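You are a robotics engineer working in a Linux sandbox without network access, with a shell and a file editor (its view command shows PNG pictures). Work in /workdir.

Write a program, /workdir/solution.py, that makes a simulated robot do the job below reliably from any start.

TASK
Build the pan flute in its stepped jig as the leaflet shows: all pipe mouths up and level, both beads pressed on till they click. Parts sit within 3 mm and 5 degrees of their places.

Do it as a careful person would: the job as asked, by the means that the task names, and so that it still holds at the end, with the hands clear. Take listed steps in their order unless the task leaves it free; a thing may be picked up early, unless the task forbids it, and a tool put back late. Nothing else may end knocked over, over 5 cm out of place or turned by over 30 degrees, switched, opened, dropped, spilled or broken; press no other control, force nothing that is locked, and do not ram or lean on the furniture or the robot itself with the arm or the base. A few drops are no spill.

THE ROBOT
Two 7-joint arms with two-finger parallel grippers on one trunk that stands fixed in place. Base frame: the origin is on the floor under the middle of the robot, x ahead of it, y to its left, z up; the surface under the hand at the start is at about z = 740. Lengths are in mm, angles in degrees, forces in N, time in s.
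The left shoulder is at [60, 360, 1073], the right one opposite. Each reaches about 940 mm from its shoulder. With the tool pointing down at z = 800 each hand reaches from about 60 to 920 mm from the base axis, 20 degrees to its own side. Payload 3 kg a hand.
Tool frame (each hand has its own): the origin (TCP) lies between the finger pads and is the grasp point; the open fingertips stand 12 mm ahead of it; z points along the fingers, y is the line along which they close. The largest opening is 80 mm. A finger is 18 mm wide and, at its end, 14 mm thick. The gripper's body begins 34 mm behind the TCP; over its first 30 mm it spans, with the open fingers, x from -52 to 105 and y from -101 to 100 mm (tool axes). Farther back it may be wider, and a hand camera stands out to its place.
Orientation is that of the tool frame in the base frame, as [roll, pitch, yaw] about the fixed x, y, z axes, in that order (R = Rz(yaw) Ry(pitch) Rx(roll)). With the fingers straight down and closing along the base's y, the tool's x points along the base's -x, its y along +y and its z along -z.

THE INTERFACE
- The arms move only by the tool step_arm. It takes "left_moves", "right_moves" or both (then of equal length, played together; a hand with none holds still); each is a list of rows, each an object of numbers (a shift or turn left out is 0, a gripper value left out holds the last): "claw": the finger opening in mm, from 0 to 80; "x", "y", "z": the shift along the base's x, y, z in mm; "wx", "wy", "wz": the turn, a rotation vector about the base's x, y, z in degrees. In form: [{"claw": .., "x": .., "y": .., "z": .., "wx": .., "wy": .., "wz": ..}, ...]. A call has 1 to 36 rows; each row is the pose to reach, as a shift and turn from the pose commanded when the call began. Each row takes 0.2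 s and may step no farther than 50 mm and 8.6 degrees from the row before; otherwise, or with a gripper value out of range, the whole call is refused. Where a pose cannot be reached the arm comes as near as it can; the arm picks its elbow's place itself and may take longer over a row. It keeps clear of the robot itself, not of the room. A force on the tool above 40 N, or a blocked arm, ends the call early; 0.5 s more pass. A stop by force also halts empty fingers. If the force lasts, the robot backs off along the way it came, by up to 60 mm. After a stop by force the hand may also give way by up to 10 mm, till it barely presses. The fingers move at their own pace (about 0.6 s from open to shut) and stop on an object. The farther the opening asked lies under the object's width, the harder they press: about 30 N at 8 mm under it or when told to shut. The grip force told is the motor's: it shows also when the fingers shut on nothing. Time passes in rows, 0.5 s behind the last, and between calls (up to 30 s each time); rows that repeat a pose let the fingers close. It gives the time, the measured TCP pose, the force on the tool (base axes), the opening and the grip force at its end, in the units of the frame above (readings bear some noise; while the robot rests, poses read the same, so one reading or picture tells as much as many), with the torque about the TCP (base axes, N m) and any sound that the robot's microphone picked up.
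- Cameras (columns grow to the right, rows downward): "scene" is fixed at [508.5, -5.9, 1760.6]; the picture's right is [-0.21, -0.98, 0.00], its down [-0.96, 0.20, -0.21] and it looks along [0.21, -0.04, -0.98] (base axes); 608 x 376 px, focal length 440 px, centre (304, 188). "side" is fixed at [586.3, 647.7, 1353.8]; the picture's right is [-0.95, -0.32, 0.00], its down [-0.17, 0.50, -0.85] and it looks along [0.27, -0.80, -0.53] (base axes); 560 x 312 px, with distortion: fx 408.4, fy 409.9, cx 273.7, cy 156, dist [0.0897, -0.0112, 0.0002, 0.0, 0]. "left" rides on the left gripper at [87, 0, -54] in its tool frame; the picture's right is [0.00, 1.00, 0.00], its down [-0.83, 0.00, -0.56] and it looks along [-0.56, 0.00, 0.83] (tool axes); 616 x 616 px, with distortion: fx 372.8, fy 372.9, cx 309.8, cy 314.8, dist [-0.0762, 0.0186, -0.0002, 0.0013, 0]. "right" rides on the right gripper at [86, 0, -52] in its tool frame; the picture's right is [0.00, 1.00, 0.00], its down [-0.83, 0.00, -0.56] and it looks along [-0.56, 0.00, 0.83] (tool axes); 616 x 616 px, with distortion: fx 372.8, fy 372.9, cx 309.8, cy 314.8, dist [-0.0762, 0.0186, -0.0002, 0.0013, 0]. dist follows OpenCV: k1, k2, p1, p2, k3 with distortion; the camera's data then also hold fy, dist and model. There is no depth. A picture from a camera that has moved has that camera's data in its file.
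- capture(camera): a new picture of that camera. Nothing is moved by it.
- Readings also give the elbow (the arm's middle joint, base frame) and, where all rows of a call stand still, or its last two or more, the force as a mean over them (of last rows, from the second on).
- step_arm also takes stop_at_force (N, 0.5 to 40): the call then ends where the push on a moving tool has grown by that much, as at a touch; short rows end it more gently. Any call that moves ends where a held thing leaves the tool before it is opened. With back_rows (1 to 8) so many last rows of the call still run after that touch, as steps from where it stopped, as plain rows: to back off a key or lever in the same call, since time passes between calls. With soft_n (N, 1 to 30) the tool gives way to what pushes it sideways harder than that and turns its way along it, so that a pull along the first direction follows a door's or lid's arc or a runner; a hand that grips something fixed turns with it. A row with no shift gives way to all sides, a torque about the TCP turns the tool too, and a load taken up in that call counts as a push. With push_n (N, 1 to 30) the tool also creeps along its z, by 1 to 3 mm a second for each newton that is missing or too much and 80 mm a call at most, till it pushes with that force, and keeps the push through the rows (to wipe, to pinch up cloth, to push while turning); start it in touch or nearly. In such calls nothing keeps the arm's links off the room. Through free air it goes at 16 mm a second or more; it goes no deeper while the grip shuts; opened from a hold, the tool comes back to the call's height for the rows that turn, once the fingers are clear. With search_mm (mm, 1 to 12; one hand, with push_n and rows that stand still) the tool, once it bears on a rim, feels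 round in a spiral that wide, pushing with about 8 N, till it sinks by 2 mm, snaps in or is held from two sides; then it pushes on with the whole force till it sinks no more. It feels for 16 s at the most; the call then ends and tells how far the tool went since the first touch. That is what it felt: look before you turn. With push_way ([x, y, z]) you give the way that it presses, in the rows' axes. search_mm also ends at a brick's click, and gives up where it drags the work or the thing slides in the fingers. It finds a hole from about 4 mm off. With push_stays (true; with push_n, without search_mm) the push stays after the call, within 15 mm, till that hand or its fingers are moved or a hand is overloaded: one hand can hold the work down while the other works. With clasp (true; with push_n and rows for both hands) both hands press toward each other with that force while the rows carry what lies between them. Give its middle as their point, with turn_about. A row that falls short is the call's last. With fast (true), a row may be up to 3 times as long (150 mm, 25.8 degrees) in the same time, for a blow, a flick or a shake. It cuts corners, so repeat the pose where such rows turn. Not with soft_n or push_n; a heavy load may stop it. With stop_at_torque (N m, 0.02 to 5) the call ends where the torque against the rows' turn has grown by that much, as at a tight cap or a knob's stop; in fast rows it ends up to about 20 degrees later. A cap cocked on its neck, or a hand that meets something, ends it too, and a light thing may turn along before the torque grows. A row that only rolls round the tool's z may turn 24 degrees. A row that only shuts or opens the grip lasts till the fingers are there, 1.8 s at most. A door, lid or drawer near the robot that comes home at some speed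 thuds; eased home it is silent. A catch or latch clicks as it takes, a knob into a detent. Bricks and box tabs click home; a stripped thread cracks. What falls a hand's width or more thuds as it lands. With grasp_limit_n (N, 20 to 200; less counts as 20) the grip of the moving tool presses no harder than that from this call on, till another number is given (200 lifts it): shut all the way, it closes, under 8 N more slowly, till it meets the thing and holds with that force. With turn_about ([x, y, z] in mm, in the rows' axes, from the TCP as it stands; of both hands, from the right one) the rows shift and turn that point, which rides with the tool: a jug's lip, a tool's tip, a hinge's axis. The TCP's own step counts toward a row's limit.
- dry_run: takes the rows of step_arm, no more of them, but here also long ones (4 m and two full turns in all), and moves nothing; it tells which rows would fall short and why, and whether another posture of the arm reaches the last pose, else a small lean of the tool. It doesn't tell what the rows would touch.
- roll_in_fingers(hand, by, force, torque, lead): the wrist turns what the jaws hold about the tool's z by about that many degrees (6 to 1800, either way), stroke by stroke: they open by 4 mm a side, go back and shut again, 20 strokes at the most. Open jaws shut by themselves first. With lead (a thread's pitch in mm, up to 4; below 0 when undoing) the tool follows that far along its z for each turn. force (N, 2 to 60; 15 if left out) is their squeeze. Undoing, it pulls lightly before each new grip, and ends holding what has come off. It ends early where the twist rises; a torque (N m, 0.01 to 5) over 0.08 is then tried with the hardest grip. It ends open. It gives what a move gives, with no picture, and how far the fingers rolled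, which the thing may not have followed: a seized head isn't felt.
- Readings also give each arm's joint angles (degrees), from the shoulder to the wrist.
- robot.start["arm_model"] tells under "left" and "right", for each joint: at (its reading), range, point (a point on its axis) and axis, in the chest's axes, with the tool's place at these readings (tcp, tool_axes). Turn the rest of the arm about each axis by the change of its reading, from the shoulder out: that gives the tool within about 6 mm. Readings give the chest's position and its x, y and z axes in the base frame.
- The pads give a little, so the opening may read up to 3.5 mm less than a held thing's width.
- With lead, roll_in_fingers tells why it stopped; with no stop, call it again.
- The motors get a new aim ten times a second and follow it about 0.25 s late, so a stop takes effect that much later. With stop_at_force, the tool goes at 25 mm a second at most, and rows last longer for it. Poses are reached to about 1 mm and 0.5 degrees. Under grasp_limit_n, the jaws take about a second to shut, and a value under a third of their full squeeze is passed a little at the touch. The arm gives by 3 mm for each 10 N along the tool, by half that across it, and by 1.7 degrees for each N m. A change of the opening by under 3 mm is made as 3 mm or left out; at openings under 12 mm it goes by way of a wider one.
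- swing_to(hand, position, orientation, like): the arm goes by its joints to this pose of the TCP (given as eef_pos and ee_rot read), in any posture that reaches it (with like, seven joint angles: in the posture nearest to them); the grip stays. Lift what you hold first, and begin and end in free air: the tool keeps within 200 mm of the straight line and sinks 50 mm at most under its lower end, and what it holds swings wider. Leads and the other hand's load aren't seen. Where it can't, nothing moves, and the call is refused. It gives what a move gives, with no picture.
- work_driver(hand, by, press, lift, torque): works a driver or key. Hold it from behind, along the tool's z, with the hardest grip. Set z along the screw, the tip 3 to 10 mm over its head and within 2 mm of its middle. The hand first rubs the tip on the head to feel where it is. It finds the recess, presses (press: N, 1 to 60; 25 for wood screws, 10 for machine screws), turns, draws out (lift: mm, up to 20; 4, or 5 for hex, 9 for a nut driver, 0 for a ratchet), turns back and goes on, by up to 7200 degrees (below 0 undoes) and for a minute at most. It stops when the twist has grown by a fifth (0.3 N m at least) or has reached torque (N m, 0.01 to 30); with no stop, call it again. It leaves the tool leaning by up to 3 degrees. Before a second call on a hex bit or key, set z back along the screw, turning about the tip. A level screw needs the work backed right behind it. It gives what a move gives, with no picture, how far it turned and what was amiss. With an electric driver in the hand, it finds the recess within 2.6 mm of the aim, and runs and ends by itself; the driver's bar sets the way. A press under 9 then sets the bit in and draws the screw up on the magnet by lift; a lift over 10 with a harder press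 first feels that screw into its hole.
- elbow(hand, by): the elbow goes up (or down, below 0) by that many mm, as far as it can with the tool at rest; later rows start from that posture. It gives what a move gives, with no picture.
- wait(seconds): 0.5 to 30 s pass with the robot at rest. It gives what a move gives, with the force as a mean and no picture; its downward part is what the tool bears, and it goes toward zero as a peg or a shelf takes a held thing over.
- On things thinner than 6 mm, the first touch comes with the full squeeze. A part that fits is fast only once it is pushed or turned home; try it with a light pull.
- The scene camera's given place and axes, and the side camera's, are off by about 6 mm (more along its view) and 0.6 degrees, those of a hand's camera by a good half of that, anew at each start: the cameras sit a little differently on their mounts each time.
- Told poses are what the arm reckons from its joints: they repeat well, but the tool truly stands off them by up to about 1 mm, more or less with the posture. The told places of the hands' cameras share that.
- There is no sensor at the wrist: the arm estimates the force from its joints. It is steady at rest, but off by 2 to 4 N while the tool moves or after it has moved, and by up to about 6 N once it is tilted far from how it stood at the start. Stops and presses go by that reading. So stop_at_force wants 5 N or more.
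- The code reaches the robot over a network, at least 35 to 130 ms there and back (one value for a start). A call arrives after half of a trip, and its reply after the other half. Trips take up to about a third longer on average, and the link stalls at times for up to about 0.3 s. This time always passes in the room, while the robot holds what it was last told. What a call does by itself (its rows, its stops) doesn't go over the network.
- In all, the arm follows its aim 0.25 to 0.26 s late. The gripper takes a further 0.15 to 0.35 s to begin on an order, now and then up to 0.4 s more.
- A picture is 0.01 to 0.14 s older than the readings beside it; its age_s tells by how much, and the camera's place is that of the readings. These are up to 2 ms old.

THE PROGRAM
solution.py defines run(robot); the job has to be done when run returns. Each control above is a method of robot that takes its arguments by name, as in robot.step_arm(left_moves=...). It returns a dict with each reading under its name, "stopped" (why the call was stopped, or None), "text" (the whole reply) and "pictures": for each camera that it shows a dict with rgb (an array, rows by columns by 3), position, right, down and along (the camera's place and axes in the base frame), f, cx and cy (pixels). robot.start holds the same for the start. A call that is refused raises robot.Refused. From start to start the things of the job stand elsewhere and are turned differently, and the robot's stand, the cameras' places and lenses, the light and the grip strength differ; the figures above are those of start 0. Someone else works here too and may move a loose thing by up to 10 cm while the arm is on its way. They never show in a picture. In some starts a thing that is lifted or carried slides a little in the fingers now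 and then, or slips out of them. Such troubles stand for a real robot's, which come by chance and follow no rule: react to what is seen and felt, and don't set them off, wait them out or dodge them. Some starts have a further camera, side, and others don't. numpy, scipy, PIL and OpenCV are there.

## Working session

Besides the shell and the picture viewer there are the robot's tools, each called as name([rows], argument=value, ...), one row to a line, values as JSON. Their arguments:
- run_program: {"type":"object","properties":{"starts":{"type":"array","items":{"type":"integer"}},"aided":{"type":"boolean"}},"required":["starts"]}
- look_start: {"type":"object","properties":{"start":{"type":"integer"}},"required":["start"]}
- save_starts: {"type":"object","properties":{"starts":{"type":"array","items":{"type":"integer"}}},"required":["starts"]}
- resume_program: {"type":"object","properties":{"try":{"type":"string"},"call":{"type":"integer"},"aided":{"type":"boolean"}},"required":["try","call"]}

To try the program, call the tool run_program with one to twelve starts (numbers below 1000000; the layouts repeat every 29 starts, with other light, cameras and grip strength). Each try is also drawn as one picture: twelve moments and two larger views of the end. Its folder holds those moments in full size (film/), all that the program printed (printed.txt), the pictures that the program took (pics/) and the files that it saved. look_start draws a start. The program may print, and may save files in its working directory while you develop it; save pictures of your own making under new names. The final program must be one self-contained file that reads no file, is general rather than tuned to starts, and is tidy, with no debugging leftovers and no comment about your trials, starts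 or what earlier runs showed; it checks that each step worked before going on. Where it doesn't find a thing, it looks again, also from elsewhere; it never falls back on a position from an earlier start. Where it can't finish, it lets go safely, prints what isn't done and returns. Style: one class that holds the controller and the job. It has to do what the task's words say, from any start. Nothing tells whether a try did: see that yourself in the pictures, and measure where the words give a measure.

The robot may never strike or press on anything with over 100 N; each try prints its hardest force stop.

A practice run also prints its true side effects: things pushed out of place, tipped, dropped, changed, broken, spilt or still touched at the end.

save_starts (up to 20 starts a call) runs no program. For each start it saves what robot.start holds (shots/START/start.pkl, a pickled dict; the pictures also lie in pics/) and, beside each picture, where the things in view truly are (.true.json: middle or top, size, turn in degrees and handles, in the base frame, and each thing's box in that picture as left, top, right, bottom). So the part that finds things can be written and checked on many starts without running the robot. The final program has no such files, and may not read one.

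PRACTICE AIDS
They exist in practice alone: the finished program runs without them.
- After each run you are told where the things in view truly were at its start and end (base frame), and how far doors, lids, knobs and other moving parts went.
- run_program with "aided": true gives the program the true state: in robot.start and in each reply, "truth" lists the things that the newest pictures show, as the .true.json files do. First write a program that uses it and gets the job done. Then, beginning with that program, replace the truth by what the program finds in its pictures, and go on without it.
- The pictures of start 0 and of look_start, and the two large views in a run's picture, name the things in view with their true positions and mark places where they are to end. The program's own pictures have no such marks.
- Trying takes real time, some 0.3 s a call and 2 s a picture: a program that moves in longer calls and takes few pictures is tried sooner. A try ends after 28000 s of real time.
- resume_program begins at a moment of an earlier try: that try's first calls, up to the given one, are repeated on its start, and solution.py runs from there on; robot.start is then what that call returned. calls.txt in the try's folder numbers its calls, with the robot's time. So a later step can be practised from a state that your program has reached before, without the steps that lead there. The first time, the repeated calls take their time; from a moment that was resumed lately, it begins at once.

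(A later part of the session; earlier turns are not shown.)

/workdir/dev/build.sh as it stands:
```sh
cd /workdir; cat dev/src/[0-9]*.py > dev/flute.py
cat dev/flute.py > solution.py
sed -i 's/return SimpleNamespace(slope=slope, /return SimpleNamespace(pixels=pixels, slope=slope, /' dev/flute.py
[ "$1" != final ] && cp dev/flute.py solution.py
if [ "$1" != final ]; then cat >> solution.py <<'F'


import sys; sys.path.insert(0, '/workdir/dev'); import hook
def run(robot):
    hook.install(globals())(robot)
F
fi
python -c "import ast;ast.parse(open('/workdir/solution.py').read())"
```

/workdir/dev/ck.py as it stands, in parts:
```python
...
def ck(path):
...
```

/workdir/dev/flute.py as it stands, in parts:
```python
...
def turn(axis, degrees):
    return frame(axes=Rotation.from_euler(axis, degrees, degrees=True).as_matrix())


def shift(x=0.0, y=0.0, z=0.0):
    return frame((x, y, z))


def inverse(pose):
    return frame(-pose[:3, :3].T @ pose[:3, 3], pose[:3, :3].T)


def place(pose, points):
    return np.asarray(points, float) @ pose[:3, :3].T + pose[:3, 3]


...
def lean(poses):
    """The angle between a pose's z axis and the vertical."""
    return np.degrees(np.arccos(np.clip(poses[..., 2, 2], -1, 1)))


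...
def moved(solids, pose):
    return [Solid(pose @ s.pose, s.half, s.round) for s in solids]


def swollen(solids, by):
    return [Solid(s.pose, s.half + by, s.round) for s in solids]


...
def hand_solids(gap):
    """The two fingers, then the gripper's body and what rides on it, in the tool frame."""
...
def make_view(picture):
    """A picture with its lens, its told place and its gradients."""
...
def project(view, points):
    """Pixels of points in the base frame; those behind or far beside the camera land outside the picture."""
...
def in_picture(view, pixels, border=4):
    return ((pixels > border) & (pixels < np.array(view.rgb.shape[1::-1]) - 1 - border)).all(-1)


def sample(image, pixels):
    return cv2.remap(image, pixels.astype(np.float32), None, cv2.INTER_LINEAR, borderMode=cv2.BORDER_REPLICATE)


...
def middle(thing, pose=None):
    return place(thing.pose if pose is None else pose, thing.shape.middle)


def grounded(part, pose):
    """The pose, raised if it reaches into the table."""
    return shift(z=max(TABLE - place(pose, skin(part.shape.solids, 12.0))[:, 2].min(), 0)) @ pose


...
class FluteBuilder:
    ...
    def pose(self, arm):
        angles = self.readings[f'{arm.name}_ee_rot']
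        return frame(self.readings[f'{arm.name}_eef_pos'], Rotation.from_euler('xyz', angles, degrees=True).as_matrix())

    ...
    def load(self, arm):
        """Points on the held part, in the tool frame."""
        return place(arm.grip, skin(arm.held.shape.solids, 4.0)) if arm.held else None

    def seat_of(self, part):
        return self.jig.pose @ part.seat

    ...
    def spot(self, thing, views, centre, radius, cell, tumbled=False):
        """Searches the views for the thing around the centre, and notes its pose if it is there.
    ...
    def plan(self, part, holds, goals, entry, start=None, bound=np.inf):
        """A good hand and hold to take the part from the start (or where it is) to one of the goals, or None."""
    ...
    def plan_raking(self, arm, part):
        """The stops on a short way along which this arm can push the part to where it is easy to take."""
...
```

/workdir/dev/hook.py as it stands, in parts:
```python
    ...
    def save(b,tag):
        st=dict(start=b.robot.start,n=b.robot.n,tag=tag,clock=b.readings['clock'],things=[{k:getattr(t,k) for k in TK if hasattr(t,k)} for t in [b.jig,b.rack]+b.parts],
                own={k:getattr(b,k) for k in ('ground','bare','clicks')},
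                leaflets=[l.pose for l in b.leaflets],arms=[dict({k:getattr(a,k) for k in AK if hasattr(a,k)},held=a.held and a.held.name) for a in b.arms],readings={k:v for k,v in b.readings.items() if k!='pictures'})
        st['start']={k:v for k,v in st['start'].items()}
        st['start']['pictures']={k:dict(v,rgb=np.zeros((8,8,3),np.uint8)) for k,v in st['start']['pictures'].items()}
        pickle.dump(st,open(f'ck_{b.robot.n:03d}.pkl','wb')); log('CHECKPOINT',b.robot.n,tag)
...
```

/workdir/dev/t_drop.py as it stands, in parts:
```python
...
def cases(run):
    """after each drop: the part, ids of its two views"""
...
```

```bash
cd /workdir && sed -n 1350,1392p solution.py; cat dev/hook.py; cat dev/t_drop.py | head -80; ls dev/src; cat dev/resume.txt; cat dev/ed.py
```

```text
        behind = start - (RUN_UP + rear + radius) * way + np.outer(sideways, across)
        room = np.minimum(distance_to(solids, behind + 3 * UP), 14)
        if (room.max() < 10 or not self.on_table(points + step + 10 * way)
                or gap_to(solids, np.r_[points + step / 2, points + step]) < min(gap_to(solids, points) - 0.7, 0.5)):
            return None
        return self.plan_push([arm], part, behind[room.argmax()], points[:, 2].min() + 2, step + RUN_UP * way)

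    def plan_raking(self, arm, part):
        """The stops on a short way along which this arm can push the part to where it is easy to take."""
        start, best, bound = middle(part), [], HARD + 12
        along = part.pose[:3, :3] @ part.span
        first, spacing = (bearing(along), 90) if np.hypot(*along[:2]) > 20 else (heading(self.jig.pose), 15)
        steps = [place(turn('z', first + angle), (2 * STROKE, 0, 0)) for angle in range(0, 360, spacing)]
        paths, visited = [[start]], start[None]
        for path in paths:
            toll, pose = 1.5 * len(path), frame(path[-1] - start) @ part.pose
            for step in steps if toll < bound else ():
                if norm(visited - path[-1] - step, axis=1).min() > 14 and self.plan_stroke(arm, part, pose, step):
                    paths.append(path + [path[-1] + step])
                    visited = np.r_[visited, paths[-1][-1:]]
                    cost = toll + self.effort(part, frame(step) @ pose, bound=min(bound - toll, HARD - 2))
                    if cost < bound:
                        best, bound = paths[-1][1:], cost
        return best

    def on_table(self, points):
        cells = np.clip(np.rint((points[:, :2] - self.ground[0, 0, :2]) / CELL).astype(int), 0, len(self.bare) - 1)
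        return self.bare[cells[:, 0], cells[:, 1]].all()

    def onward_cost(self, part, pose, bound):
        """The cost of the step that would follow if the part rested at this pose."""
        if lean(pose) < 30 and part.kind == 'bead':
            return self.effort(part, pose, bound=bound)
        if lean(pose) > 30 and part.kind == 'bar':
            plan = self.plan_topple(part, pose)
        else:
            goals = [self.seat_of(part)] + [upright(frame(middle(part, pose)))] * int(lean(pose) > 30)
            plan = self.plan(part, part.exact_holds, goals, part.entry, pose, bound)
        return plan.cost if plan else np.inf

    def free_places(self, part, stand):
        """Poses in which the part can rest so on bare table, and from which it is easy to go on."""
        free = self.bare & (distance_to(self.solids(part), self.ground + 8 * UP) > 0)
"""Development logging, wrapped round the clean program."""
import numpy as np; np.set_printoptions(suppress=True)
import pickle, time, os, functools, traceback, numpy as np, cv2
def install(G):
    B=G['FluteBuilder']; LOG=[]; t0=time.time(); VIEWS=[]; G['VIEWS']=VIEWS
    f=open('log.txt','a')
    def log(*a):
        print(f'[{time.time()-t0:5.0f}]',*a,file=f,flush=True)
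    G['log']=log
    tw=lambda T:np.array2string(G['to_twist'](T),precision=2,suppress_small=True,max_line_width=200)
    G['tw']=tw
    play=B.play
    def play2(self,arm,poses,claw=None,**o):
        try:
            F=G.get('FAULTS',{}); f=arm.held and F.get(arm.held.name)
            if f and not o and claw is None and len(poses)>1:
                f[0]-=1
                if f[0]<0:
                    del F[arm.held.name]; k=max(1,int(len(poses)*f[1])); play(self,arm,poses[:k]); poses=poses[k-1:]
                    for c in (arm.width+5,0): self.robot.step_arm(**{arm.name+'_moves':[dict(claw=float(c))]*3})
                    print('DROPPED',arm.held.name,'at',self.pose(arm)[:3,3].round(),'t',self.readings['clock']); log('DROPPED',arm.held.name)
            r=play(self,arm,poses,claw,**o)
        except RuntimeError as ex:
            R=self.readings; h=arm.name; log(f'  play! {h[0]} n={len(poses)} t={R["clock"]} at',self.pose(arm)[:3,3].round(1),'F',R[h+'_wrist_force'],'gap',R[h+'_finger_gap'],{k:v for k,v in R.items() if not k.startswith(('left','right','chest')) and k not in('text','pictures','clock','truth')}); raise
        R=self.readings; h=arm.name; p=self.pose(arm); g=poses[-1]
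        e=np.r_[p[:3,3]-g[:3,3],G['to_twist'](p@G['inverse'](g))[3:]]
        txt=R['text'].split('clock')[0].strip().replace('\n',' ')
        extra={k:v for k,v in R.items() if not k.startswith(('left','right','chest')) and k not in('text','stopped','pictures','clock','truth')}
        log(f'  play {h[0]} n={len(poses)} claw={claw} {o or ""} t={R["clock"]} at',p[:3,3].round(1),'err',e.round(1),'F',R[h+'_wrist_force'],'gap',R[h+'_finger_gap'],R[h+'_finger_force'],'q',np.round(R[h+'_joint angles']).astype(int),txt[:300],extra or '')
        return r
    B.play=play2
    look=B.look; inspect=B.inspect
    def note(self,arm,v):
        if hasattr(v,'id'): return
        v.id=len(VIEWS)
        VIEWS.append(dict(rgb=v.rgb.astype(np.uint8),told=v.told,pose=v.pose,focal=v.focal,centre=v.centre,dist=v.dist,arm=arm.name,tool=self.pose(arm),gap=self.gap(arm),held=arm.held and arm.held.name,grip=arm.grip,truth=getattr(self.robot,'truth',None),
            things={t.name:t.pose for t in [self.jig,self.rack]+self.parts}))
        log(f'  look #{v.id}')
    def look2(self,arm):
        v=look(self,arm); note(self,arm,v); return v
    def inspect2(self,arm,v):
        note(self,arm,v); return inspect(self,arm,v)
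    B.look=look2; B.inspect=inspect2
    fit=G['fit']; QUIET=[]; spot=B.spot
    def spot2(self,thing,views,*a):
        QUIET.append(1)
        try: r=spot(self,thing,views,*a)
        finally: QUIET.pop()
        if r: G['fit'](views,thing.shape,thing.pose,np.full(6,.01),self.solids(thing)); log('    lean',round(G['lean'](thing.pose)))
        return r
    B.spot=spot2
    def fit2(views,shape,guess,spread,others=(),pivot=np.eye(4)):
        t=time.time(); r=fit(views,shape,guess,spread,others,pivot)
        name=getattr(shape,'name','whole')
        if QUIET: return r
        log(f'    fit {name} {[getattr(v,"id","s") for v in views]} sup {r.support:.2f} n {r.count} at',r.pose[:3,3].round(1),round(G['heading'](r.pose),1),'d',tw(G['inverse'](guess@pivot)@r.pose@pivot),f'{time.time()-t:.1f}s')
        for v in views:
            if hasattr(v,'id') and r.count:
                e=G['edge_evidence'](v,shape,r.pose,pivot,list(others),np.zeros(6))
                if e is not None: VIEWS[v.id].setdefault('fits',[]).append((name,r.pose,r.support,e.pixels.astype(np.float32),(e.strength*(abs(e.shifts)<1.2)).max(1)>.15))
        return r
    G['fit']=fit2
    def show(a):
        if isinstance(a,list) and len(a)>8 and hasattr(a[0],'rolls'): return f'{len(a)}holds'
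        if hasattr(a,'name'): return a.name
        if isinstance(a,np.ndarray): return str((a[:3,3] if a.shape==(4,4) else a).round(1)) if a.size<=16 else '[..]'
        if isinstance(a,(list,tuple)): return '['+','.join(show(x) for x in a[:8])+']'
        if hasattr(a,'id'): return f'#{a.id}'
        return str(a)[:60]
    skip=('play','listen','look','pose','gap','solids','glide','rise','set_gap','__init__','load','seat_of','seated','hands','on_table','plan_stroke','plan_push','effort','onward_cost','attempt','use','descend','advance','possible')
    for n,m in list(vars(B).items()):
        if callable(m) and n not in skip and not isinstance(m,staticmethod):
            def w(self,*a,_m=m,_n=n,**k):
                if _n=='plan' and len(a)>4: return _m(self,*a,**k)
                log(_n,*[show(x) for x in a]); t=time.time()
                try: r=_m(self,*a,**k)
                except RuntimeError as e: log(_n,'RAISED',e); raise
                if r is not None: log(_n,'->',show(r),f'{time.time()-t:.1f}s')
                return r
            setattr(B,n,w)
    import types
    class Counting:
        def __init__(s,r,start,n): s.r=r; s.start=start; s.n=n; s.Refused=r.Refused
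        def __getattr__(s,k):
            m=getattr(s.r,k)
            def call(*a,**kw):
                s.n+=1; r=m(*a,**kw); s.truth=r.get('truth') if isinstance(r,dict) else None
                if k=='capture' and r.get('truth'): log('    TRUE',*[f"{t['name'][-4:]}{t['size'][2]:.0f}:{t['centre']}/{t.get('tilt')}".replace('.0','').replace(' ','') for t in r['truth'] if 'bead' in t['name'] or ('flute' in t['name'] and t.get('tilt'))])
                return r
            return call
    TK=('pose','done','lost','seat','misses','shut_in','clicked'); AK=('jig','mount','calibrated','parked','aim','grip','anchor','width','origin')
    def save(b,tag):
        st=dict(start=b.robot.start,n=b.robot.n,tag=tag,clock=b.readings['clock'],things=[{k:getattr(t,k) for k in TK if hasattr(t,k)} for t in [b.jig,b.rack]+b.parts],
                own={k:getattr(b,k) for k in ('ground','bare','clicks')},
                leaflets=[l.pose for l in b.leaflets],arms=[dict({k:getattr(a,k) for k in AK if hasattr(a,k)},held=a.held and a.held.name) for a in b.arms],readings={k:v for k,v in b.readings.items() if k!='pictures'})
        st['start']={k:v for k,v in st['start'].items()}
        st['start']['pictures']={k:dict(v,rgb=np.zeros((8,8,3),np.uint8)) for k,v in st['start']['pictures'].items()}
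        pickle.dump(st,open(f'ck_{b.robot.n:03d}.pkl','wb')); log('CHECKPOINT',b.robot.n,tag)
    for n in ('advance','seat','free_bead'):
        def w(self,*a,_m=getattr(B,n),_n=n):
            save(self,_n+' '+show(a[0])); return _m(self,*a)
        setattr(B,n,w)
    attempt=B.attempt
    def attempt2(self,step,*a):
        def st(*a):
            try: step(*a)
            except Exception as e:
                print(f'TROUBLE t={self.readings["clock"]:.0f} n={self.robot.n}',*[show(x) for x in a[:1]],':',e); log('TROUBLE',e); raise
        return attempt(self,st,*a)
    B.attempt=attempt2
    for n in ('seek','move_aside','topple','rake','press','empty_hand'):
        def w(self,*a,_m=getattr(B,n),_n=n):
            t=self.readings['clock']; r=_m(self,*a)
            if r is not False: print(f'{_n} t={t:.0f}..{self.readings["clock"]:.0f}',*[show(x) for x in a])
            return r
        setattr(B,n,w)
    def restore(robot,st):
        b=B(Counting(robot,st['start'],st['n'])); b.readings=st['readings']; b.unseen=[]; vars(b).update(st['own'])
        for t,d in zip([b.jig,b.rack]+b.parts,st['things']): vars(t).update(d)
        for p in st['leaflets']:
            l=G['make_fixture']('leaflet',G['leaflet_shape'](),[0]); l.pose=p; l.lost=False; b.leaflets.append(l)
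        for a,d in zip(b.arms,st['arms']): vars(a).update(d); a.held=next((p for p in b.parts if p.name==d['held']),None)
        b.survey=lambda rank:None; b.tag=st['tag']
        if not b.tag.startswith('free_bead'): b.free_bead=lambda bead:None
        return b
    G['restore']=restore
    def run(robot):
        if robot.start['clock']>1: b=restore(robot,pickle.load(open('/workdir/runs/'+open('/workdir/dev/resume.txt').read().strip(),'rb')))
        else: b=B(Counting(robot,robot.start,0)); b.tag=''
        for t in [b.jig,b.rack]+b.parts: t.shape.name=t.name
        if os.path.exists('/workdir/dev/faults.txt'):
            rng=np.random.default_rng(int(abs(b.readings['left_eef_pos'][0])*10+abs(b.readings['right_eef_pos'][1])*1000))
            names=[p.name for p in b.parts]; pick=list(rng.choice(names[1:8],2,replace=False))+[rng.choice([names[0],names[8],names[9],names[10]])]
            G['FAULTS']={n:[int(rng.random()<.6),rng.uniform(.3,.9)] for n in pick}
        try:
            if os.path.exists('/workdir/dev/exp.py'): exec(open('/workdir/dev/exp.py').read(),G); G['experiment'](b)
            else:
                if b.tag.startswith('seat'): b.attempt(b.seat,b.hands()[0])
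                b.build(); b.finish()
        except Exception as e: print('CRASH',repr(e)); log(traceback.format_exc())
        for a in b.arms: log('mount',a.name,tw(a.mount))
        print('real',round(time.time()-t0),'clock',b.readings['clock'],'clicks',b.clicks,'leaflets',len(b.leaflets))
        pickle.dump(dict(views=VIEWS,mount={a.name:a.mount for a in b.arms},jig=b.jig.pose),open('views.pkl','wb'))
    return run
import sys,re,time; sys.path.insert(0,'/workdir/dev')
from lv import *; from ck import ck
import flute
def cases(run):
    """after each drop: the part, ids of its two views"""
    L=open(f'/workdir/runs/{run}/log.txt').read().split('\n'); out=[]; cur=None
    for l in L:
        m=re.search(r'\] pick (.*?) namespace',l)
        if m: cur=[m.group(1),[],False]; out.append(cur)
        if cur and 'claw=40' in l: cur[2]=True
        m=re.search(r'look #(\d+)',l)
        if m and cur and cur[2] and len(cur[1])<2: cur[1].append(int(m.group(1)))
    return [(a,b) for a,b,c in out if c and len(b)==2]
def truth_of(part,V):
    for v in V[::-1]:
        for t in v.d['truth'] or []:
            if 'size' in t and (part.kind=='pipe' and 'pipe' in t['name'] and t['size'][2]==2*part.shape.middle[2] or part.kind=='bar' and part.name.split()[0] in t['name']): return [t]
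        if part.kind=='bead':
            b=[t for t in v.d['truth'] or [] if 'bead' in t['name']]
            if len(b)==2: return b
    return []
if __name__=='__main__':
  for run in sys.argv[1:]:
    b=ck(sorted(glob.glob(f'/workdir/runs/{run}/ck_*'))[-1].split('runs/')[1]); P={p.name:p for p in b.parts}
    for name,ids in cases(run):
        D,V=load(run,ids); part=P[name]
        for p in b.parts:
            if not p.lost: p.pose=V[0].d['things'][p.name]
        part.pose=V[0].d['things'][name]; part.lost=True
        if 'pipe' in name or 'upper' in name or 'bead' in name:
            if b.parts[0].lost: b.parts[0].lost=False; b.parts[0].pose=V[0].d['things']['pegged bar']
            t0=time.time(); ok=b.spot(part,V,upright(part.pose)[:3,3],240,3.0,True)
            T=truth_of(part,V)
            err=min([np.linalg.norm(middle(part)-t['centre']) for t in T],default=-1)
            print(run[-3:],name,ids,'found' if ok else 'NONE ',*((middle(part).round(),'lean',round(lean(part.pose)),'err %.1f'%err,'BAD' if err>5 else '') if ok else ()),'| true',[(t['centre'],t['tilt']) for t in T],'%.1fs'%(time.time()-t0),flush=True)
00_head.py
10_geometry.py
20_shapes.py
30_edges.py
40_search.py
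50_arm.py
60_parts.py
70_job.py
025_start325/ck_208.pkl
def sub(p,a,b,n=1):
    p=P(p); s=open(p).read(); assert a in s,(p,a); open(p,'w').write(s.replace(a,b) if n==0 else s.replace(a,b,n))
def between(p,a,b,new):
    p=P(p); s=open(p).read(); i=s.index(a); j=s.index(b,i) if b else len(s); open(p,'w').write(s[:i]+new+s[j:])
def P(p):
    import glob
    return glob.glob(f'/workdir/dev/src/{p}_*.py')[0] if p.isdigit() else p
```

```bash
cd /workdir && python - <<'E'
from PIL import Image
ims=[Image.open(f'runs/030_start506/pics/{n}_right.png') for n in (180,183,185,187)]
m=Image.new('RGB',(1232,1232))
for k,i in enumerate(ims): m.paste(i,((k%2)*616,(k//2)*616))
m.save('v/m.png')
E
```

```text
(no output)
```

View /workdir/v/m.png

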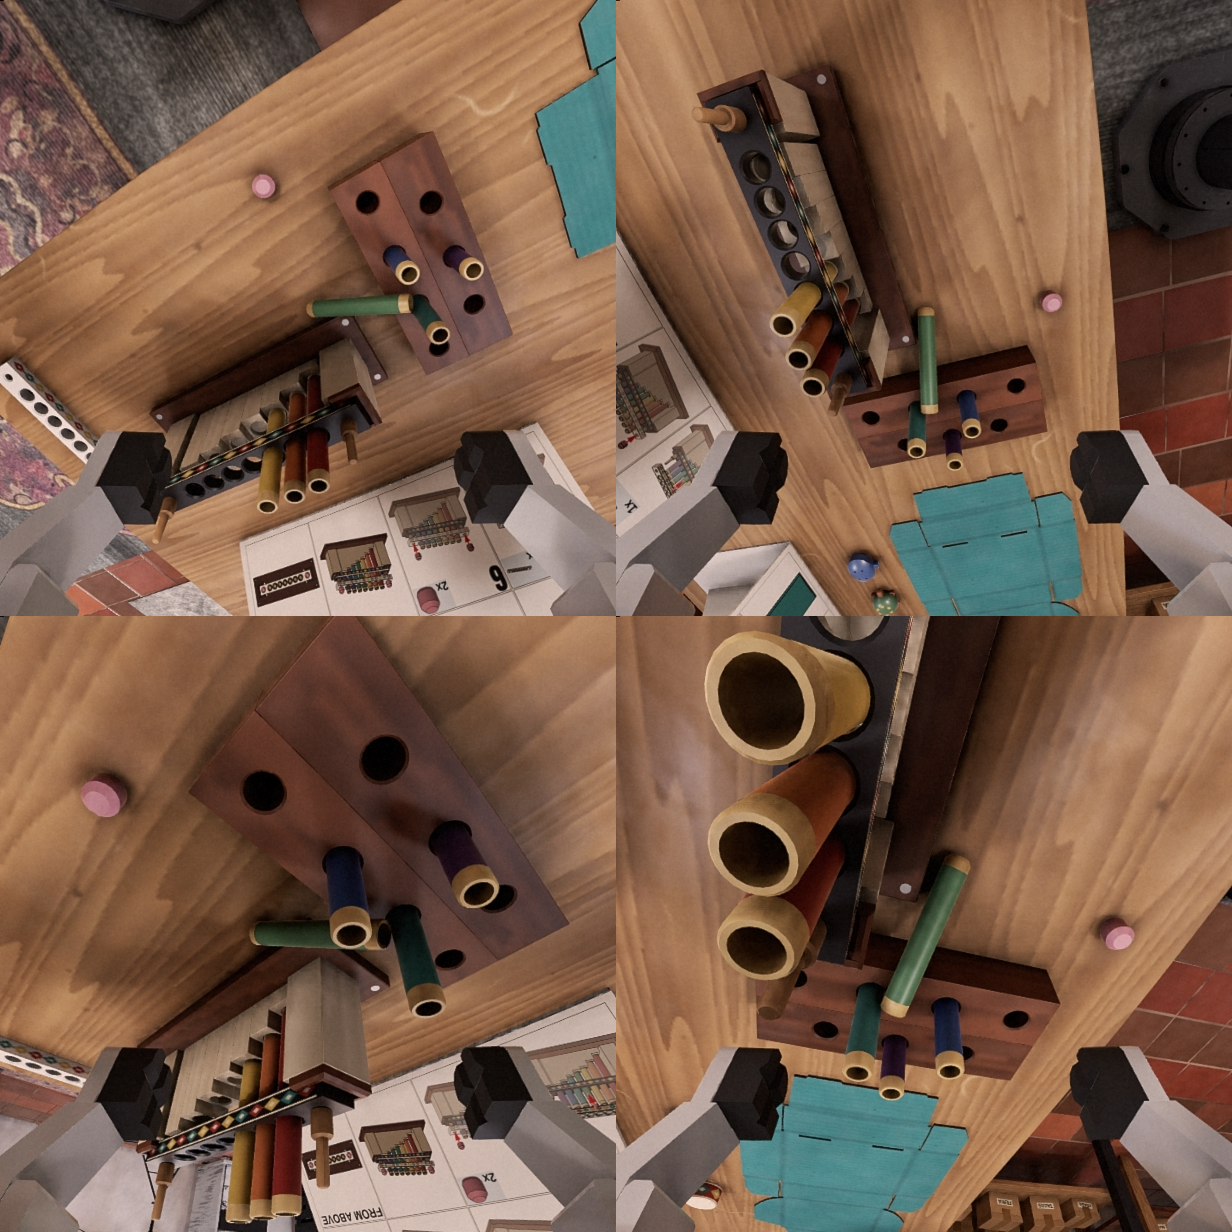

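```bash
cd /workdir && cat dev/ck.py dev/lv.py dev/t_drop1.py; ls runs | tail -30; cat dev/exp_drop.py; sh dev/build.sh
```

```text
import sys,glob,pickle,types; sys.path.insert(0,'/workdir/dev')
import numpy as np; np.set_printoptions(suppress=True,precision=2,linewidth=200)
import flute; from flute import *
def ck(path):
    st=pickle.load(open('/workdir/runs/'+path,'rb'))
    b=FluteBuilder(types.SimpleNamespace(start=st['start'],Refused=KeyError)); b.readings=st['readings']; b.unseen=[]; vars(b).update(st['own'])
    for t,d in zip([b.jig,b.rack]+b.parts,st['things']): vars(t).update(d)
    for p in st['leaflets']:
        l=make_fixture('leaflet',leaflet_shape(),[0]); l.pose=p; l.lost=False; b.leaflets.append(l)
    for a,d in zip(b.arms,st['arms']): vars(a).update(d); a.held=next((p for p in b.parts if p.name==d['held']),None)
    return b
import sys,glob;sys.path.insert(0,'/workdir/dev')
from flute import *; from tl import *
import t_reach
def P(c,a,z=740): return shift(c[0],c[1],z)@turn('z',a)
def load(run,idx=None):
    D=pickle.load(open(f'/workdir/runs/{run}/views.pkl','rb')); V=[]
    for k,d in enumerate(D['views']):
        if idx is not None and k not in idx: continue
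        A=d['pose'][:3,:3]
        v=make_view(dict(rgb=d['rgb'],position=d['pose'][:3,3],right=A[:,0],down=A[:,1],along=A[:,2],f=d['focal'][0],fy=d['focal'][1],cx=d['centre'][0],cy=d['centre'][1],dist=d['dist']))
        v.told=d['told']; v.pose=v.told@D['mount'][d['arm']]; v.d=d; v.id=k; v.tool=d['tool']
        v.solids=moved([Solid(s.pose,s.half+1,s.round) for s in hand_solids(d['gap'])[:7]],d['tool']); V.append(v)
    return D,V
def true(s):
    th,pipes,rack,jig,leaf=t_reach.layout(s%29)
    g=lambda n:[P(t['centre'],t['yaw']) for t in th if n in t['name']]
    T={'jig':jig,'rack':rack,'pegged bar':g('pegged')[0],'upper bar':g('upper')[0],'first bead':g('bead')[0],'second bead':g('bead')[1]}
    for L,c in zip(PIPE_LENGTHS,PIPE_COLOURS): T[c+' pipe']=pipes[L]
    return T,leaf
def things():
    return [make_fixture('jig',jig_shape(),range(0,360,3)),make_fixture('rack',rack_shape(),range(0,180,3))]+make_parts()
from t_drop import *
def one(run,name,ids,radius=240,cell=3.0,centre=None):
    b=ck(sorted(glob.glob(f'/workdir/runs/{run}/ck_*'))[-1].split('runs/')[1]); P={p.name:p for p in b.parts}
    D,V=load(run,ids); part=P[name]
    for p in b.parts:
        if not p.lost: p.pose=V[0].d['things'][p.name]
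    for n,_ in cases(run):
        P[n].lost=True
        if n==name: break
    part.pose=V[0].d['things'][name]; b.parts[0].lost=False; b.parts[0].pose=V[0].d['things']['pegged bar']
    T=truth_of(part,V); print(run,name,[(t['centre'],t['tilt']) for t in T]); others=b.solids(part)
    for score,rest,ground in search(V,part.rests,upright(part.pose)[:3,3] if centre is None else centre,radius,cell,others,8):
        for alike in [np.eye(4)]+part.alike[:1]:
            g=ground@rest.pose@alike; ok=b.possible(part,g,8+cell); s=''
            if ok:
                f=refit(V,part,g,(cell,2.5,3),others); col=resemblance(V,rest.marks,f.pose@inverse(rest.pose@alike),others)
                s=f'-> {middle(part,f.pose).round()} lean {lean(f.pose):.0f} n {f.count} sup {f.support:.2f} col {col:.2f} poss {b.possible(part,f.pose,4+cell/2)}'
            if ok or alike is part.alike[0]: print(f'  {score:.2f}',middle(part,g).round(),round(lean(g)),s)
if __name__=='__main__':
  for a in sys.argv[1:]:
    r,n,i=a.split(':'); one('021_start'+r,n+' pipe',[int(i),int(i)+1])
027_start425
027_start426
027_start427
027_start428
027_start429
028_start325
029_start430
029_start431
029_start432
029_start433
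029_start434
029_start438
029_start447
029_start454
029_start457
029_start460
029_start467
029_start476
030_start500
030_start501
030_start502
030_start503
030_start504
030_start505
030_start506
030_start507
030_start508
030_start509
030_start510
030_start511
def experiment(b):
    rng=np.random.default_rng(int(abs(b.readings['left_eef_pos'][0])*10))
    b.attempt(b.survey,0); b.install(b.parts[0])
    def drop(part):
        plan=b.plan(part,part.exact_holds,b.seat_of(part),part.entry)
        if not plan: return
        b.pick(part,plan); arm=plan.arm
        tools=b.seat_of(part)@part.turns@inverse(arm.grip)
        _,k=cheapest(arm,shift(z=1)@tools,slant(tools),arm.width+8,b.solids(part),[part.entry*UP])
        goal=shift(z=part.entry+8)@tools[k or 0]; f=rng.uniform(.15,1.)
        goal[:2,3]=f*goal[:2,3]+(1-f)*arm.aim[:2,3]+rng.uniform(-35,35,2)
        b.travel(arm,goal); arm.held=None; part.lost=True; b.set_gap(arm,40); b.rise(arm,40)
        for yaw in (-50,50): b.view_of(arm,upright(part.pose)[:3,3]+30*UP,340,yaw,-20,b.jig)
    for part in b.parts[1:8]+b.parts[9:]+[b.parts[8]]: b.attempt(drop,part)
    arm=b.hands()[0]; c=b.jig.pose[:3,3]
    for point,d,yaws in ((c,480,(-60,60,150,-150,0)),(b.rack.pose[:3,3],340,(-50,50,140)),(c,340,(-50,50,140))):
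        for yaw in yaws: b.attempt(b.view_of,arm,point+30*UP,d,yaw,-20,b.jig)
```

run_program(starts=[506], aided=false)

```text
start 506: the program ran to its end; ended at 379 s after 232 calls; force stops 0; side effects: none; picture: runs/031_start506/film.png
truly, at the start (base frame, mm): pegged flute bar middle [685.0, -228.0, 767.0], turned 127.0 degrees; upper flute bar middle [746.0, -364.0, 747.0], turned 0.0 degrees; flute pipe middle [835.0, 48.0, 812.0], turned -90.0 degrees; flute pipe middle [685.0, 48.0, 805.0], turned -90.0 degrees; flute pipe middle [810.0, 92.0, 798.0], turned -90.0 degrees; flute pipe middle [710.0, 92.0, 795.0], turned -90.0 degrees; flute pipe middle [785.0, 48.0, 790.0], turned -90.0 degrees; flute pipe middle [735.0, 48.0, 785.0], turned -90.0 degrees; flute pipe middle [760.0, 92.0, 780.0], turned -90.0 degrees; locking bead middle [634.0, -20.0, 749.0], turned 98.0 degrees; locking bead middle [604.0, -372.0, 749.0], turned 107.0 degrees; teal gift box left front ear middle [663.0, 286.0, 741.0], turned to -0.0 degrees (shut 90.0, open 0.0); teal gift box left side middle [663.0, 383.0, 741.0], turned to -0.0 degrees (shut 90.0, open 0.0); teal gift box wall top middle [765.0, 257.0, 741.0], turned to -0.0 degrees (shut 90.0, open 0.0); teal gift box front wall middle [765.0, 286.0, 741.0], turned to -0.0 degrees (shut 90.0, open 0.0); teal gift box inner wall middle [765.0, 228.0, 741.0], turned to -0.0 degrees (shut 90.0, open 0.0)
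truly, at the end (base frame, mm): pegged flute bar middle [816.0, -135.0, 859.0], turned 90.0 degrees; upper flute bar middle [816.0, -135.0, 869.0], turned 90.0 degrees; flute pipe middle [815.0, -72.0, 828.0], turned -62.0 degrees; flute pipe middle [815.0, -93.0, 835.0], turned -69.0 degrees; flute pipe middle [816.0, -114.0, 842.0], turned -32.0 degrees; flute pipe middle [815.0, -135.0, 845.0], turned -79.0 degrees; flute pipe middle [815.0, -156.0, 850.0], turned 0.0 degrees; flute pipe middle [815.0, -177.0, 855.0], turned -79.0 degrees; flute pipe middle [815.0, -198.0, 859.0], turned -32.0 degrees; locking bead middle [816.0, -45.0, 885.0], turned 98.0 degrees; locking bead middle [816.0, -225.0, 885.0], turned 127.0 degrees
truly, parts that move: teal gift box left front ear turns from 90 (shut) to 0 (open) degrees: -0 at the start, -0 to -0 on the way, -0 at the end; teal gift box left side turns from 90 (shut) to 0 (open) degrees: -0 at the start, -0 to -0 on the way, -0 at the end; teal gift box wall top turns from 90 (shut) to 0 (open) degrees: -0 at the start, -0 to -0 on the way, -0 at the end; teal gift box front wall turns from 90 (shut) to 0 (open) degrees: -0 at the start, -0 to -0 on the way, -0 at the end; teal gift box inner wall turns from 90 (shut) to 0 (open) degrees: -0 at the start, -0 to -0 on the way, -0 at the end; teal gift box right front ear turns from 90 (shut) to 0 (open) degrees: -0 at the start, -0 to -0 on the way, -0 at the end
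TROUBLE t=165 n=93 green pipe : the green pipe slipped out of the fingers
seek t=167..188 green pipe
The pan flute is built.
real 419 clock 379.4 clicks 2 leaflets 2
```

```bash
cd /workdir && grep CHECKPOINT runs/031_start506/log.txt | head -24; cat runs/030_start506/pics/187_right.json | head -c 900; echo; cat dev/t_lie.py | head -60; python - <<'E'
import pickle
for f in ('cases','found'):
    d=pickle.load(open(f'/workdir/dev/{f}.pkl','rb')); print(f,type(d),len(d)); 
    x=d[0] if isinstance(d,list) else list(d.items())[0]; print(str(x)[:600])
E
nproc
```

```text
[   28] CHECKPOINT 13 free_bead first bead
[   28] CHECKPOINT 13 free_bead second bead
[   28] CHECKPOINT 13 advance pegged bar
[   45] CHECKPOINT 21 seat right
[   66] CHECKPOINT 31 advance pegged bar
[   66] CHECKPOINT 31 advance red pipe
[   77] CHECKPOINT 39 seat right
[   95] CHECKPOINT 49 advance red pipe
[   95] CHECKPOINT 49 advance orange pipe
[  105] CHECKPOINT 57 seat right
[  122] CHECKPOINT 67 advance orange pipe
[  122] CHECKPOINT 67 advance yellow pipe
[  133] CHECKPOINT 75 seat right
[  162] CHECKPOINT 86 advance yellow pipe
[  162] CHECKPOINT 86 advance green pipe
[  175] CHECKPOINT 94 advance green pipe
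[  198] CHECKPOINT 102 advance green pipe
[  209] CHECKPOINT 110 seat right
[  229] CHECKPOINT 120 advance green pipe
[  229] CHECKPOINT 120 advance teal pipe
[  241] CHECKPOINT 128 seat right
[  260] CHECKPOINT 138 advance teal pipe
[  260] CHECKPOINT 138 advance blue pipe
[  270] CHECKPOINT 146 seat right
{"position": [793.8, -122.4, 953.1], "right": [-0.9664, -0.2568, -0.0051], "down": [-0.2152, 0.799, 0.5615], "along": [-0.1401, 0.5438, -0.8275], "f": 372.8, "cx": 309.8, "cy": 314.8, "fy": 372.9, "dist": [-0.0762, 0.0186, -0.0002, 0.0013, 0], "model": "radial", "age_s": 0.043}
from lv import *
np.set_printoptions(suppress=True,precision=2,linewidth=200)
rows={c:[] for c in PIPE_COLOURS}; CASES=[]
for r in sorted(glob.glob('/workdir/runs/021_*')):
    run=r.split('/')[-1]; n=len(pickle.load(open(r+'/views.pkl','rb'))['views'])
    D,V=load(run,range(n-11,n))
    T={}
    for v in V:
        for t in v.d['truth'] or []:
            if 'pipe' in t['name']: T[t['size'][2]]=t
    jig=moved(jig_shape().solids,D['jig'])+moved(rack_shape().solids,V[0].d['things']['rack'])+moved(bar_shape(True).solids,D['jig']@shift(z=92))
    for L,t in T.items():
        col=PIPE_COLOURS[PIPE_LENGTHS.index(L)]; c=np.array(t['centre'])
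        if c[2]<700: continue
        best=None
        for yaw in range(0,360,3) if t['tilt'] else [0]:
            ax=(turn('z',yaw)@turn('y',t['tilt']))[:3,2]; pts=c+np.linspace(-L/2+14,L/2-14,9)[:,None]*ax
            S=[]
            for v in V:
                px=project(v,pts); ok=in_picture(v,px)&~hidden(jig+v.solids,pts,v.pose[:3,3])
                if ok.sum()>3: S.append(sample(tint(v),px[None])[0][ok])
            if not S: continue
            sc=np.mean(np.concatenate([np.hypot(*(s[:,1:]-np.array(COLOURS[col][1:3])).T) for s in S]))
            if best is None or sc<best[0]: best=(sc,yaw,S)
        if best:
            A=np.concatenate(best[2]); print(run[-3:],col,t['tilt'],best[1],'med',np.median(A,0),'p10',np.percentile(A,10,0),'p90',np.percentile(A,90,0),'model',np.array(COLOURS[col][:3]),'like %.2f'%likeness(A,col).mean())
            CASES.append((run,col,c,t['tilt'],best[1]))
            if t['tilt']: rows[col].append(A)
pickle.dump(CASES,open('/workdir/dev/cases.pkl','wb')); pickle.dump(rows,open('/workdir/dev/lie_cols.pkl','wb'))
cases <class 'list'> 39
('021_start201', 'red', array([ 636., -187.,  748.]), 90, 96)
found <class 'dict'> 29
(0, {'jig': [(0.6968030333518982, array([[-2.22044605e-16,  1.00000000e+00,  0.00000000e+00,
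         7.66000000e+02],
       [-1.00000000e+00, -2.22044605e-16,  0.00000000e+00,
        -1.04000000e+02],
       [ 0.00000000e+00,  0.00000000e+00,  1.00000000e+00,
         7.40000000e+02],
       [ 0.00000000e+00,  0.00000000e+00,  0.00000000e+00,
         1.00000000e+00]])), (0.5319331288337708, array([[ 1.04528463e-01, -9.94521895e-01,  0.00000000e+00,
         1.04600000e+03],
       [ 9.94521895e-01,  1.04528463e-01,  0.00000000e+00,
        -2.16000000e+02],
       [ 0.00000000e+00,  0.0000
2
```

```bash
cd /workdir && cat > dev/t_gap.py <<'E'
from ck import *
import json,time
from PIL import Image
def pic(b,arm,path):
    d=json.load(open(path+'.json')); d['rgb']=np.array(Image.open(path+'.png').convert('RGB'))
    v=make_view(d); v.told=v.pose; v.pose=v.told@arm.mount
    v.solids=swollen(moved(hand_solids(80)[:7],v.told@inverse(arm.camera)),1.0); return v
def state():
    b=ck('031_start506/ck_094.pkl'); g=b.parts[4]; arm=b.arms[1]
    V=[pic(b,arm,f'/workdir/runs/030_start506/pics/{n}_right') for n in (183,185,187)]
    assert b.spot(g,V,np.array([762,0,740.]),24,2.0,True)
    return b,g
if __name__=='__main__':
    b,g=state(); print(middle(g),lean(g.pose),g.pose[:3,2]); pickle.dump(g.pose,open('/workdir/dev/g506.pkl','wb'))
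    def rep(tag):
        t=time.time(); p=b.plan(g,g.exact_holds,b.seat_of(g),g.entry); q=b.plan(g,g.holds,grounded(g,g.pose),0)
        print(tag,'seat',p and round(p.cost,1),'take',q and round(q.cost,1),'rake',[len(b.plan_raking(a,g)) for a in b.arms],round(time.time()-t,1))
    rep('now')
    for p in b.parts[5:8]:
        pl=b.plan(p,p.exact_holds,b.seat_of(p),p.entry); print(p.name,pl and pl.cost)
        p.pose=b.seat_of(p); p.done=True; rep(p.name)
E
python dev/t_gap.py; python - <<'E'
import pickle
for c in pickle.load(open('/workdir/dev/cases.pkl','rb')): print(c)
E
```

```text
[762.57  -0.25 767.98] 61.143284232014615 [0.19 0.85 0.48]
now seat None take None rake [0, 0] 4.2
teal pipe 2.4583528793309686
teal pipe seat None take None rake [0, 0] 4.5
blue pipe 1.4351725177459023
blue pipe seat 14.8 take 5.5 rake [0, 0] 7.1
purple pipe 2.355675938052289
purple pipe seat 13.8 take 5.3 rake [0, 0] 7.1
('021_start201', 'red', array([ 636., -187.,  748.]), 90, 96)
('021_start201', 'orange', array([ 681., -182.,  756.]), 82, 264)
('021_start201', 'yellow', array([ 660., -191.,  748.]), 90, 267)
('021_start201', 'green', array([706., -50., 748.]), 90, 33)
('021_start201', 'teal', array([ 739., -207.,  760.]), 90, 96)
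('021_start201', 'blue', array([ 855., -114.,  748.]), 90, 66)
('021_start201', 'purple', array([759., -48., 776.]), 0, 0)
('021_start205', 'red', array([785.,  47., 813.]), 0, 0)
('021_start205', 'yellow', array([600.,  -3., 748.]), 90, 153)
('021_start205', 'green', array([660.,  92., 795.]), 0, 0)
('021_start205', 'teal', array([735.,  48., 790.]), 0, 0)
('021_start205', 'purple', array([732.,   8., 748.]), 90, 165)
('021_start209', 'red', array([763., 107., 808.]), 0, 0)
('021_start209', 'yellow', array([740.,  13., 806.]), 0, 0)
('021_start209', 'green', array([660., 192., 795.]), 0, 0)
('021_start209', 'teal', array([735., 148., 790.]), 0, 0)
('021_start209', 'blue', array([675.,  77., 780.]), 0, 0)
('021_start209', 'purple', array([885., 118., 748.]), 90, 255)
('021_start210', 'red', array([672., -73., 748.]), 90, 129)
('021_start210', 'orange', array([513., 178., 748.]), 90, 150)
('021_start210', 'yellow', array([616., -83., 748.]), 90, 282)
('021_start210', 'green', array([720., 109., 826.]), 0, 0)
('021_start210', 'teal', array([698.,  65., 790.]), 0, 0)
('021_start210', 'blue', array([698., 115., 785.]), 0, 0)
('021_start210', 'purple', array([742.,  90., 780.]), 0, 0)
('021_start216', 'red', array([849.,  10., 808.]), 0, 0)
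('021_start216', 'orange', array([923.,  26., 748.]), 90, 57)
('021_start216', 'yellow', array([810.,  92., 798.]), 0, 0)
('021_start216', 'green', array([788.,  16., 748.]), 90, 9)
('021_start216', 'teal', array([ 663., -152.,  748.]), 90, 180)
('021_start216', 'blue', array([712., -85., 748.]), 90, 297)
('021_start216', 'purple', array([770.,  43., 784.]), 90, 66)
('021_start223', 'red', array([849.,  37., 748.]), 90, 276)
('021_start223', 'orange', array([710.,  33., 748.]), 90, 279)
('021_start223', 'yellow', array([657., -40., 748.]), 90, 99)
('021_start223', 'green', array([673., 141., 748.]), 90, 333)
('021_start223', 'teal', array([ 654., -115.,  748.]), 90, 9)
('021_start223', 'blue', array([683.,  91., 756.]), 77, 57)
('021_start223', 'purple', array([648., 130., 757.]), 105, 180)
```

```bash
cd /workdir && ls v | head -60; ls -t v/*leaf* 2>/dev/null
```

```text
a.png
a.txt
b.png
b.txt
c.png
d1.png
d2.png
dry.png
lay.png
m.png
m1.png
n.png
s1.png
s2.png
scenes0.png
scenes1.png
```

```bash
cd /workdir && cat > dev/t_leafview.py <<'E'
from lv import *
from ck import ck
best=None
for r in sorted(glob.glob('/workdir/runs/029_*'))[:8]+['/workdir/runs/031_start506']:
    run=r.split('/')[-1]; b=ck(sorted(glob.glob(r+'/ck_*'))[0].split('runs/')[1]); D,V=load(run,range(6))
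    for l in b.leaflets:
        face=l.pose@shift(0,-98,0)@turn('x',-29)
        xs,zs=np.meshgrid(np.linspace(-210,210,1260),np.linspace(303,0,909))
        pts=place(face,np.stack([xs,0*xs,zs],-1))
        for v in V:
            px=project(v,pts[::30,::30]); ok=in_picture(v,px).mean()
            area=cv2.contourArea(cv2.convexHull(np.clip(px.reshape(-1,2),0,616).astype(np.float32)))
            s=ok**3*area
            if best is None or s>best[0]: best=(s,sample(v.rgb,project(v,pts)))
cv2.imwrite('/workdir/v/m.png',best[1][...,::-1].astype(np.uint8))
E
python dev/t_leafview.py
```

```text
(no output)
```

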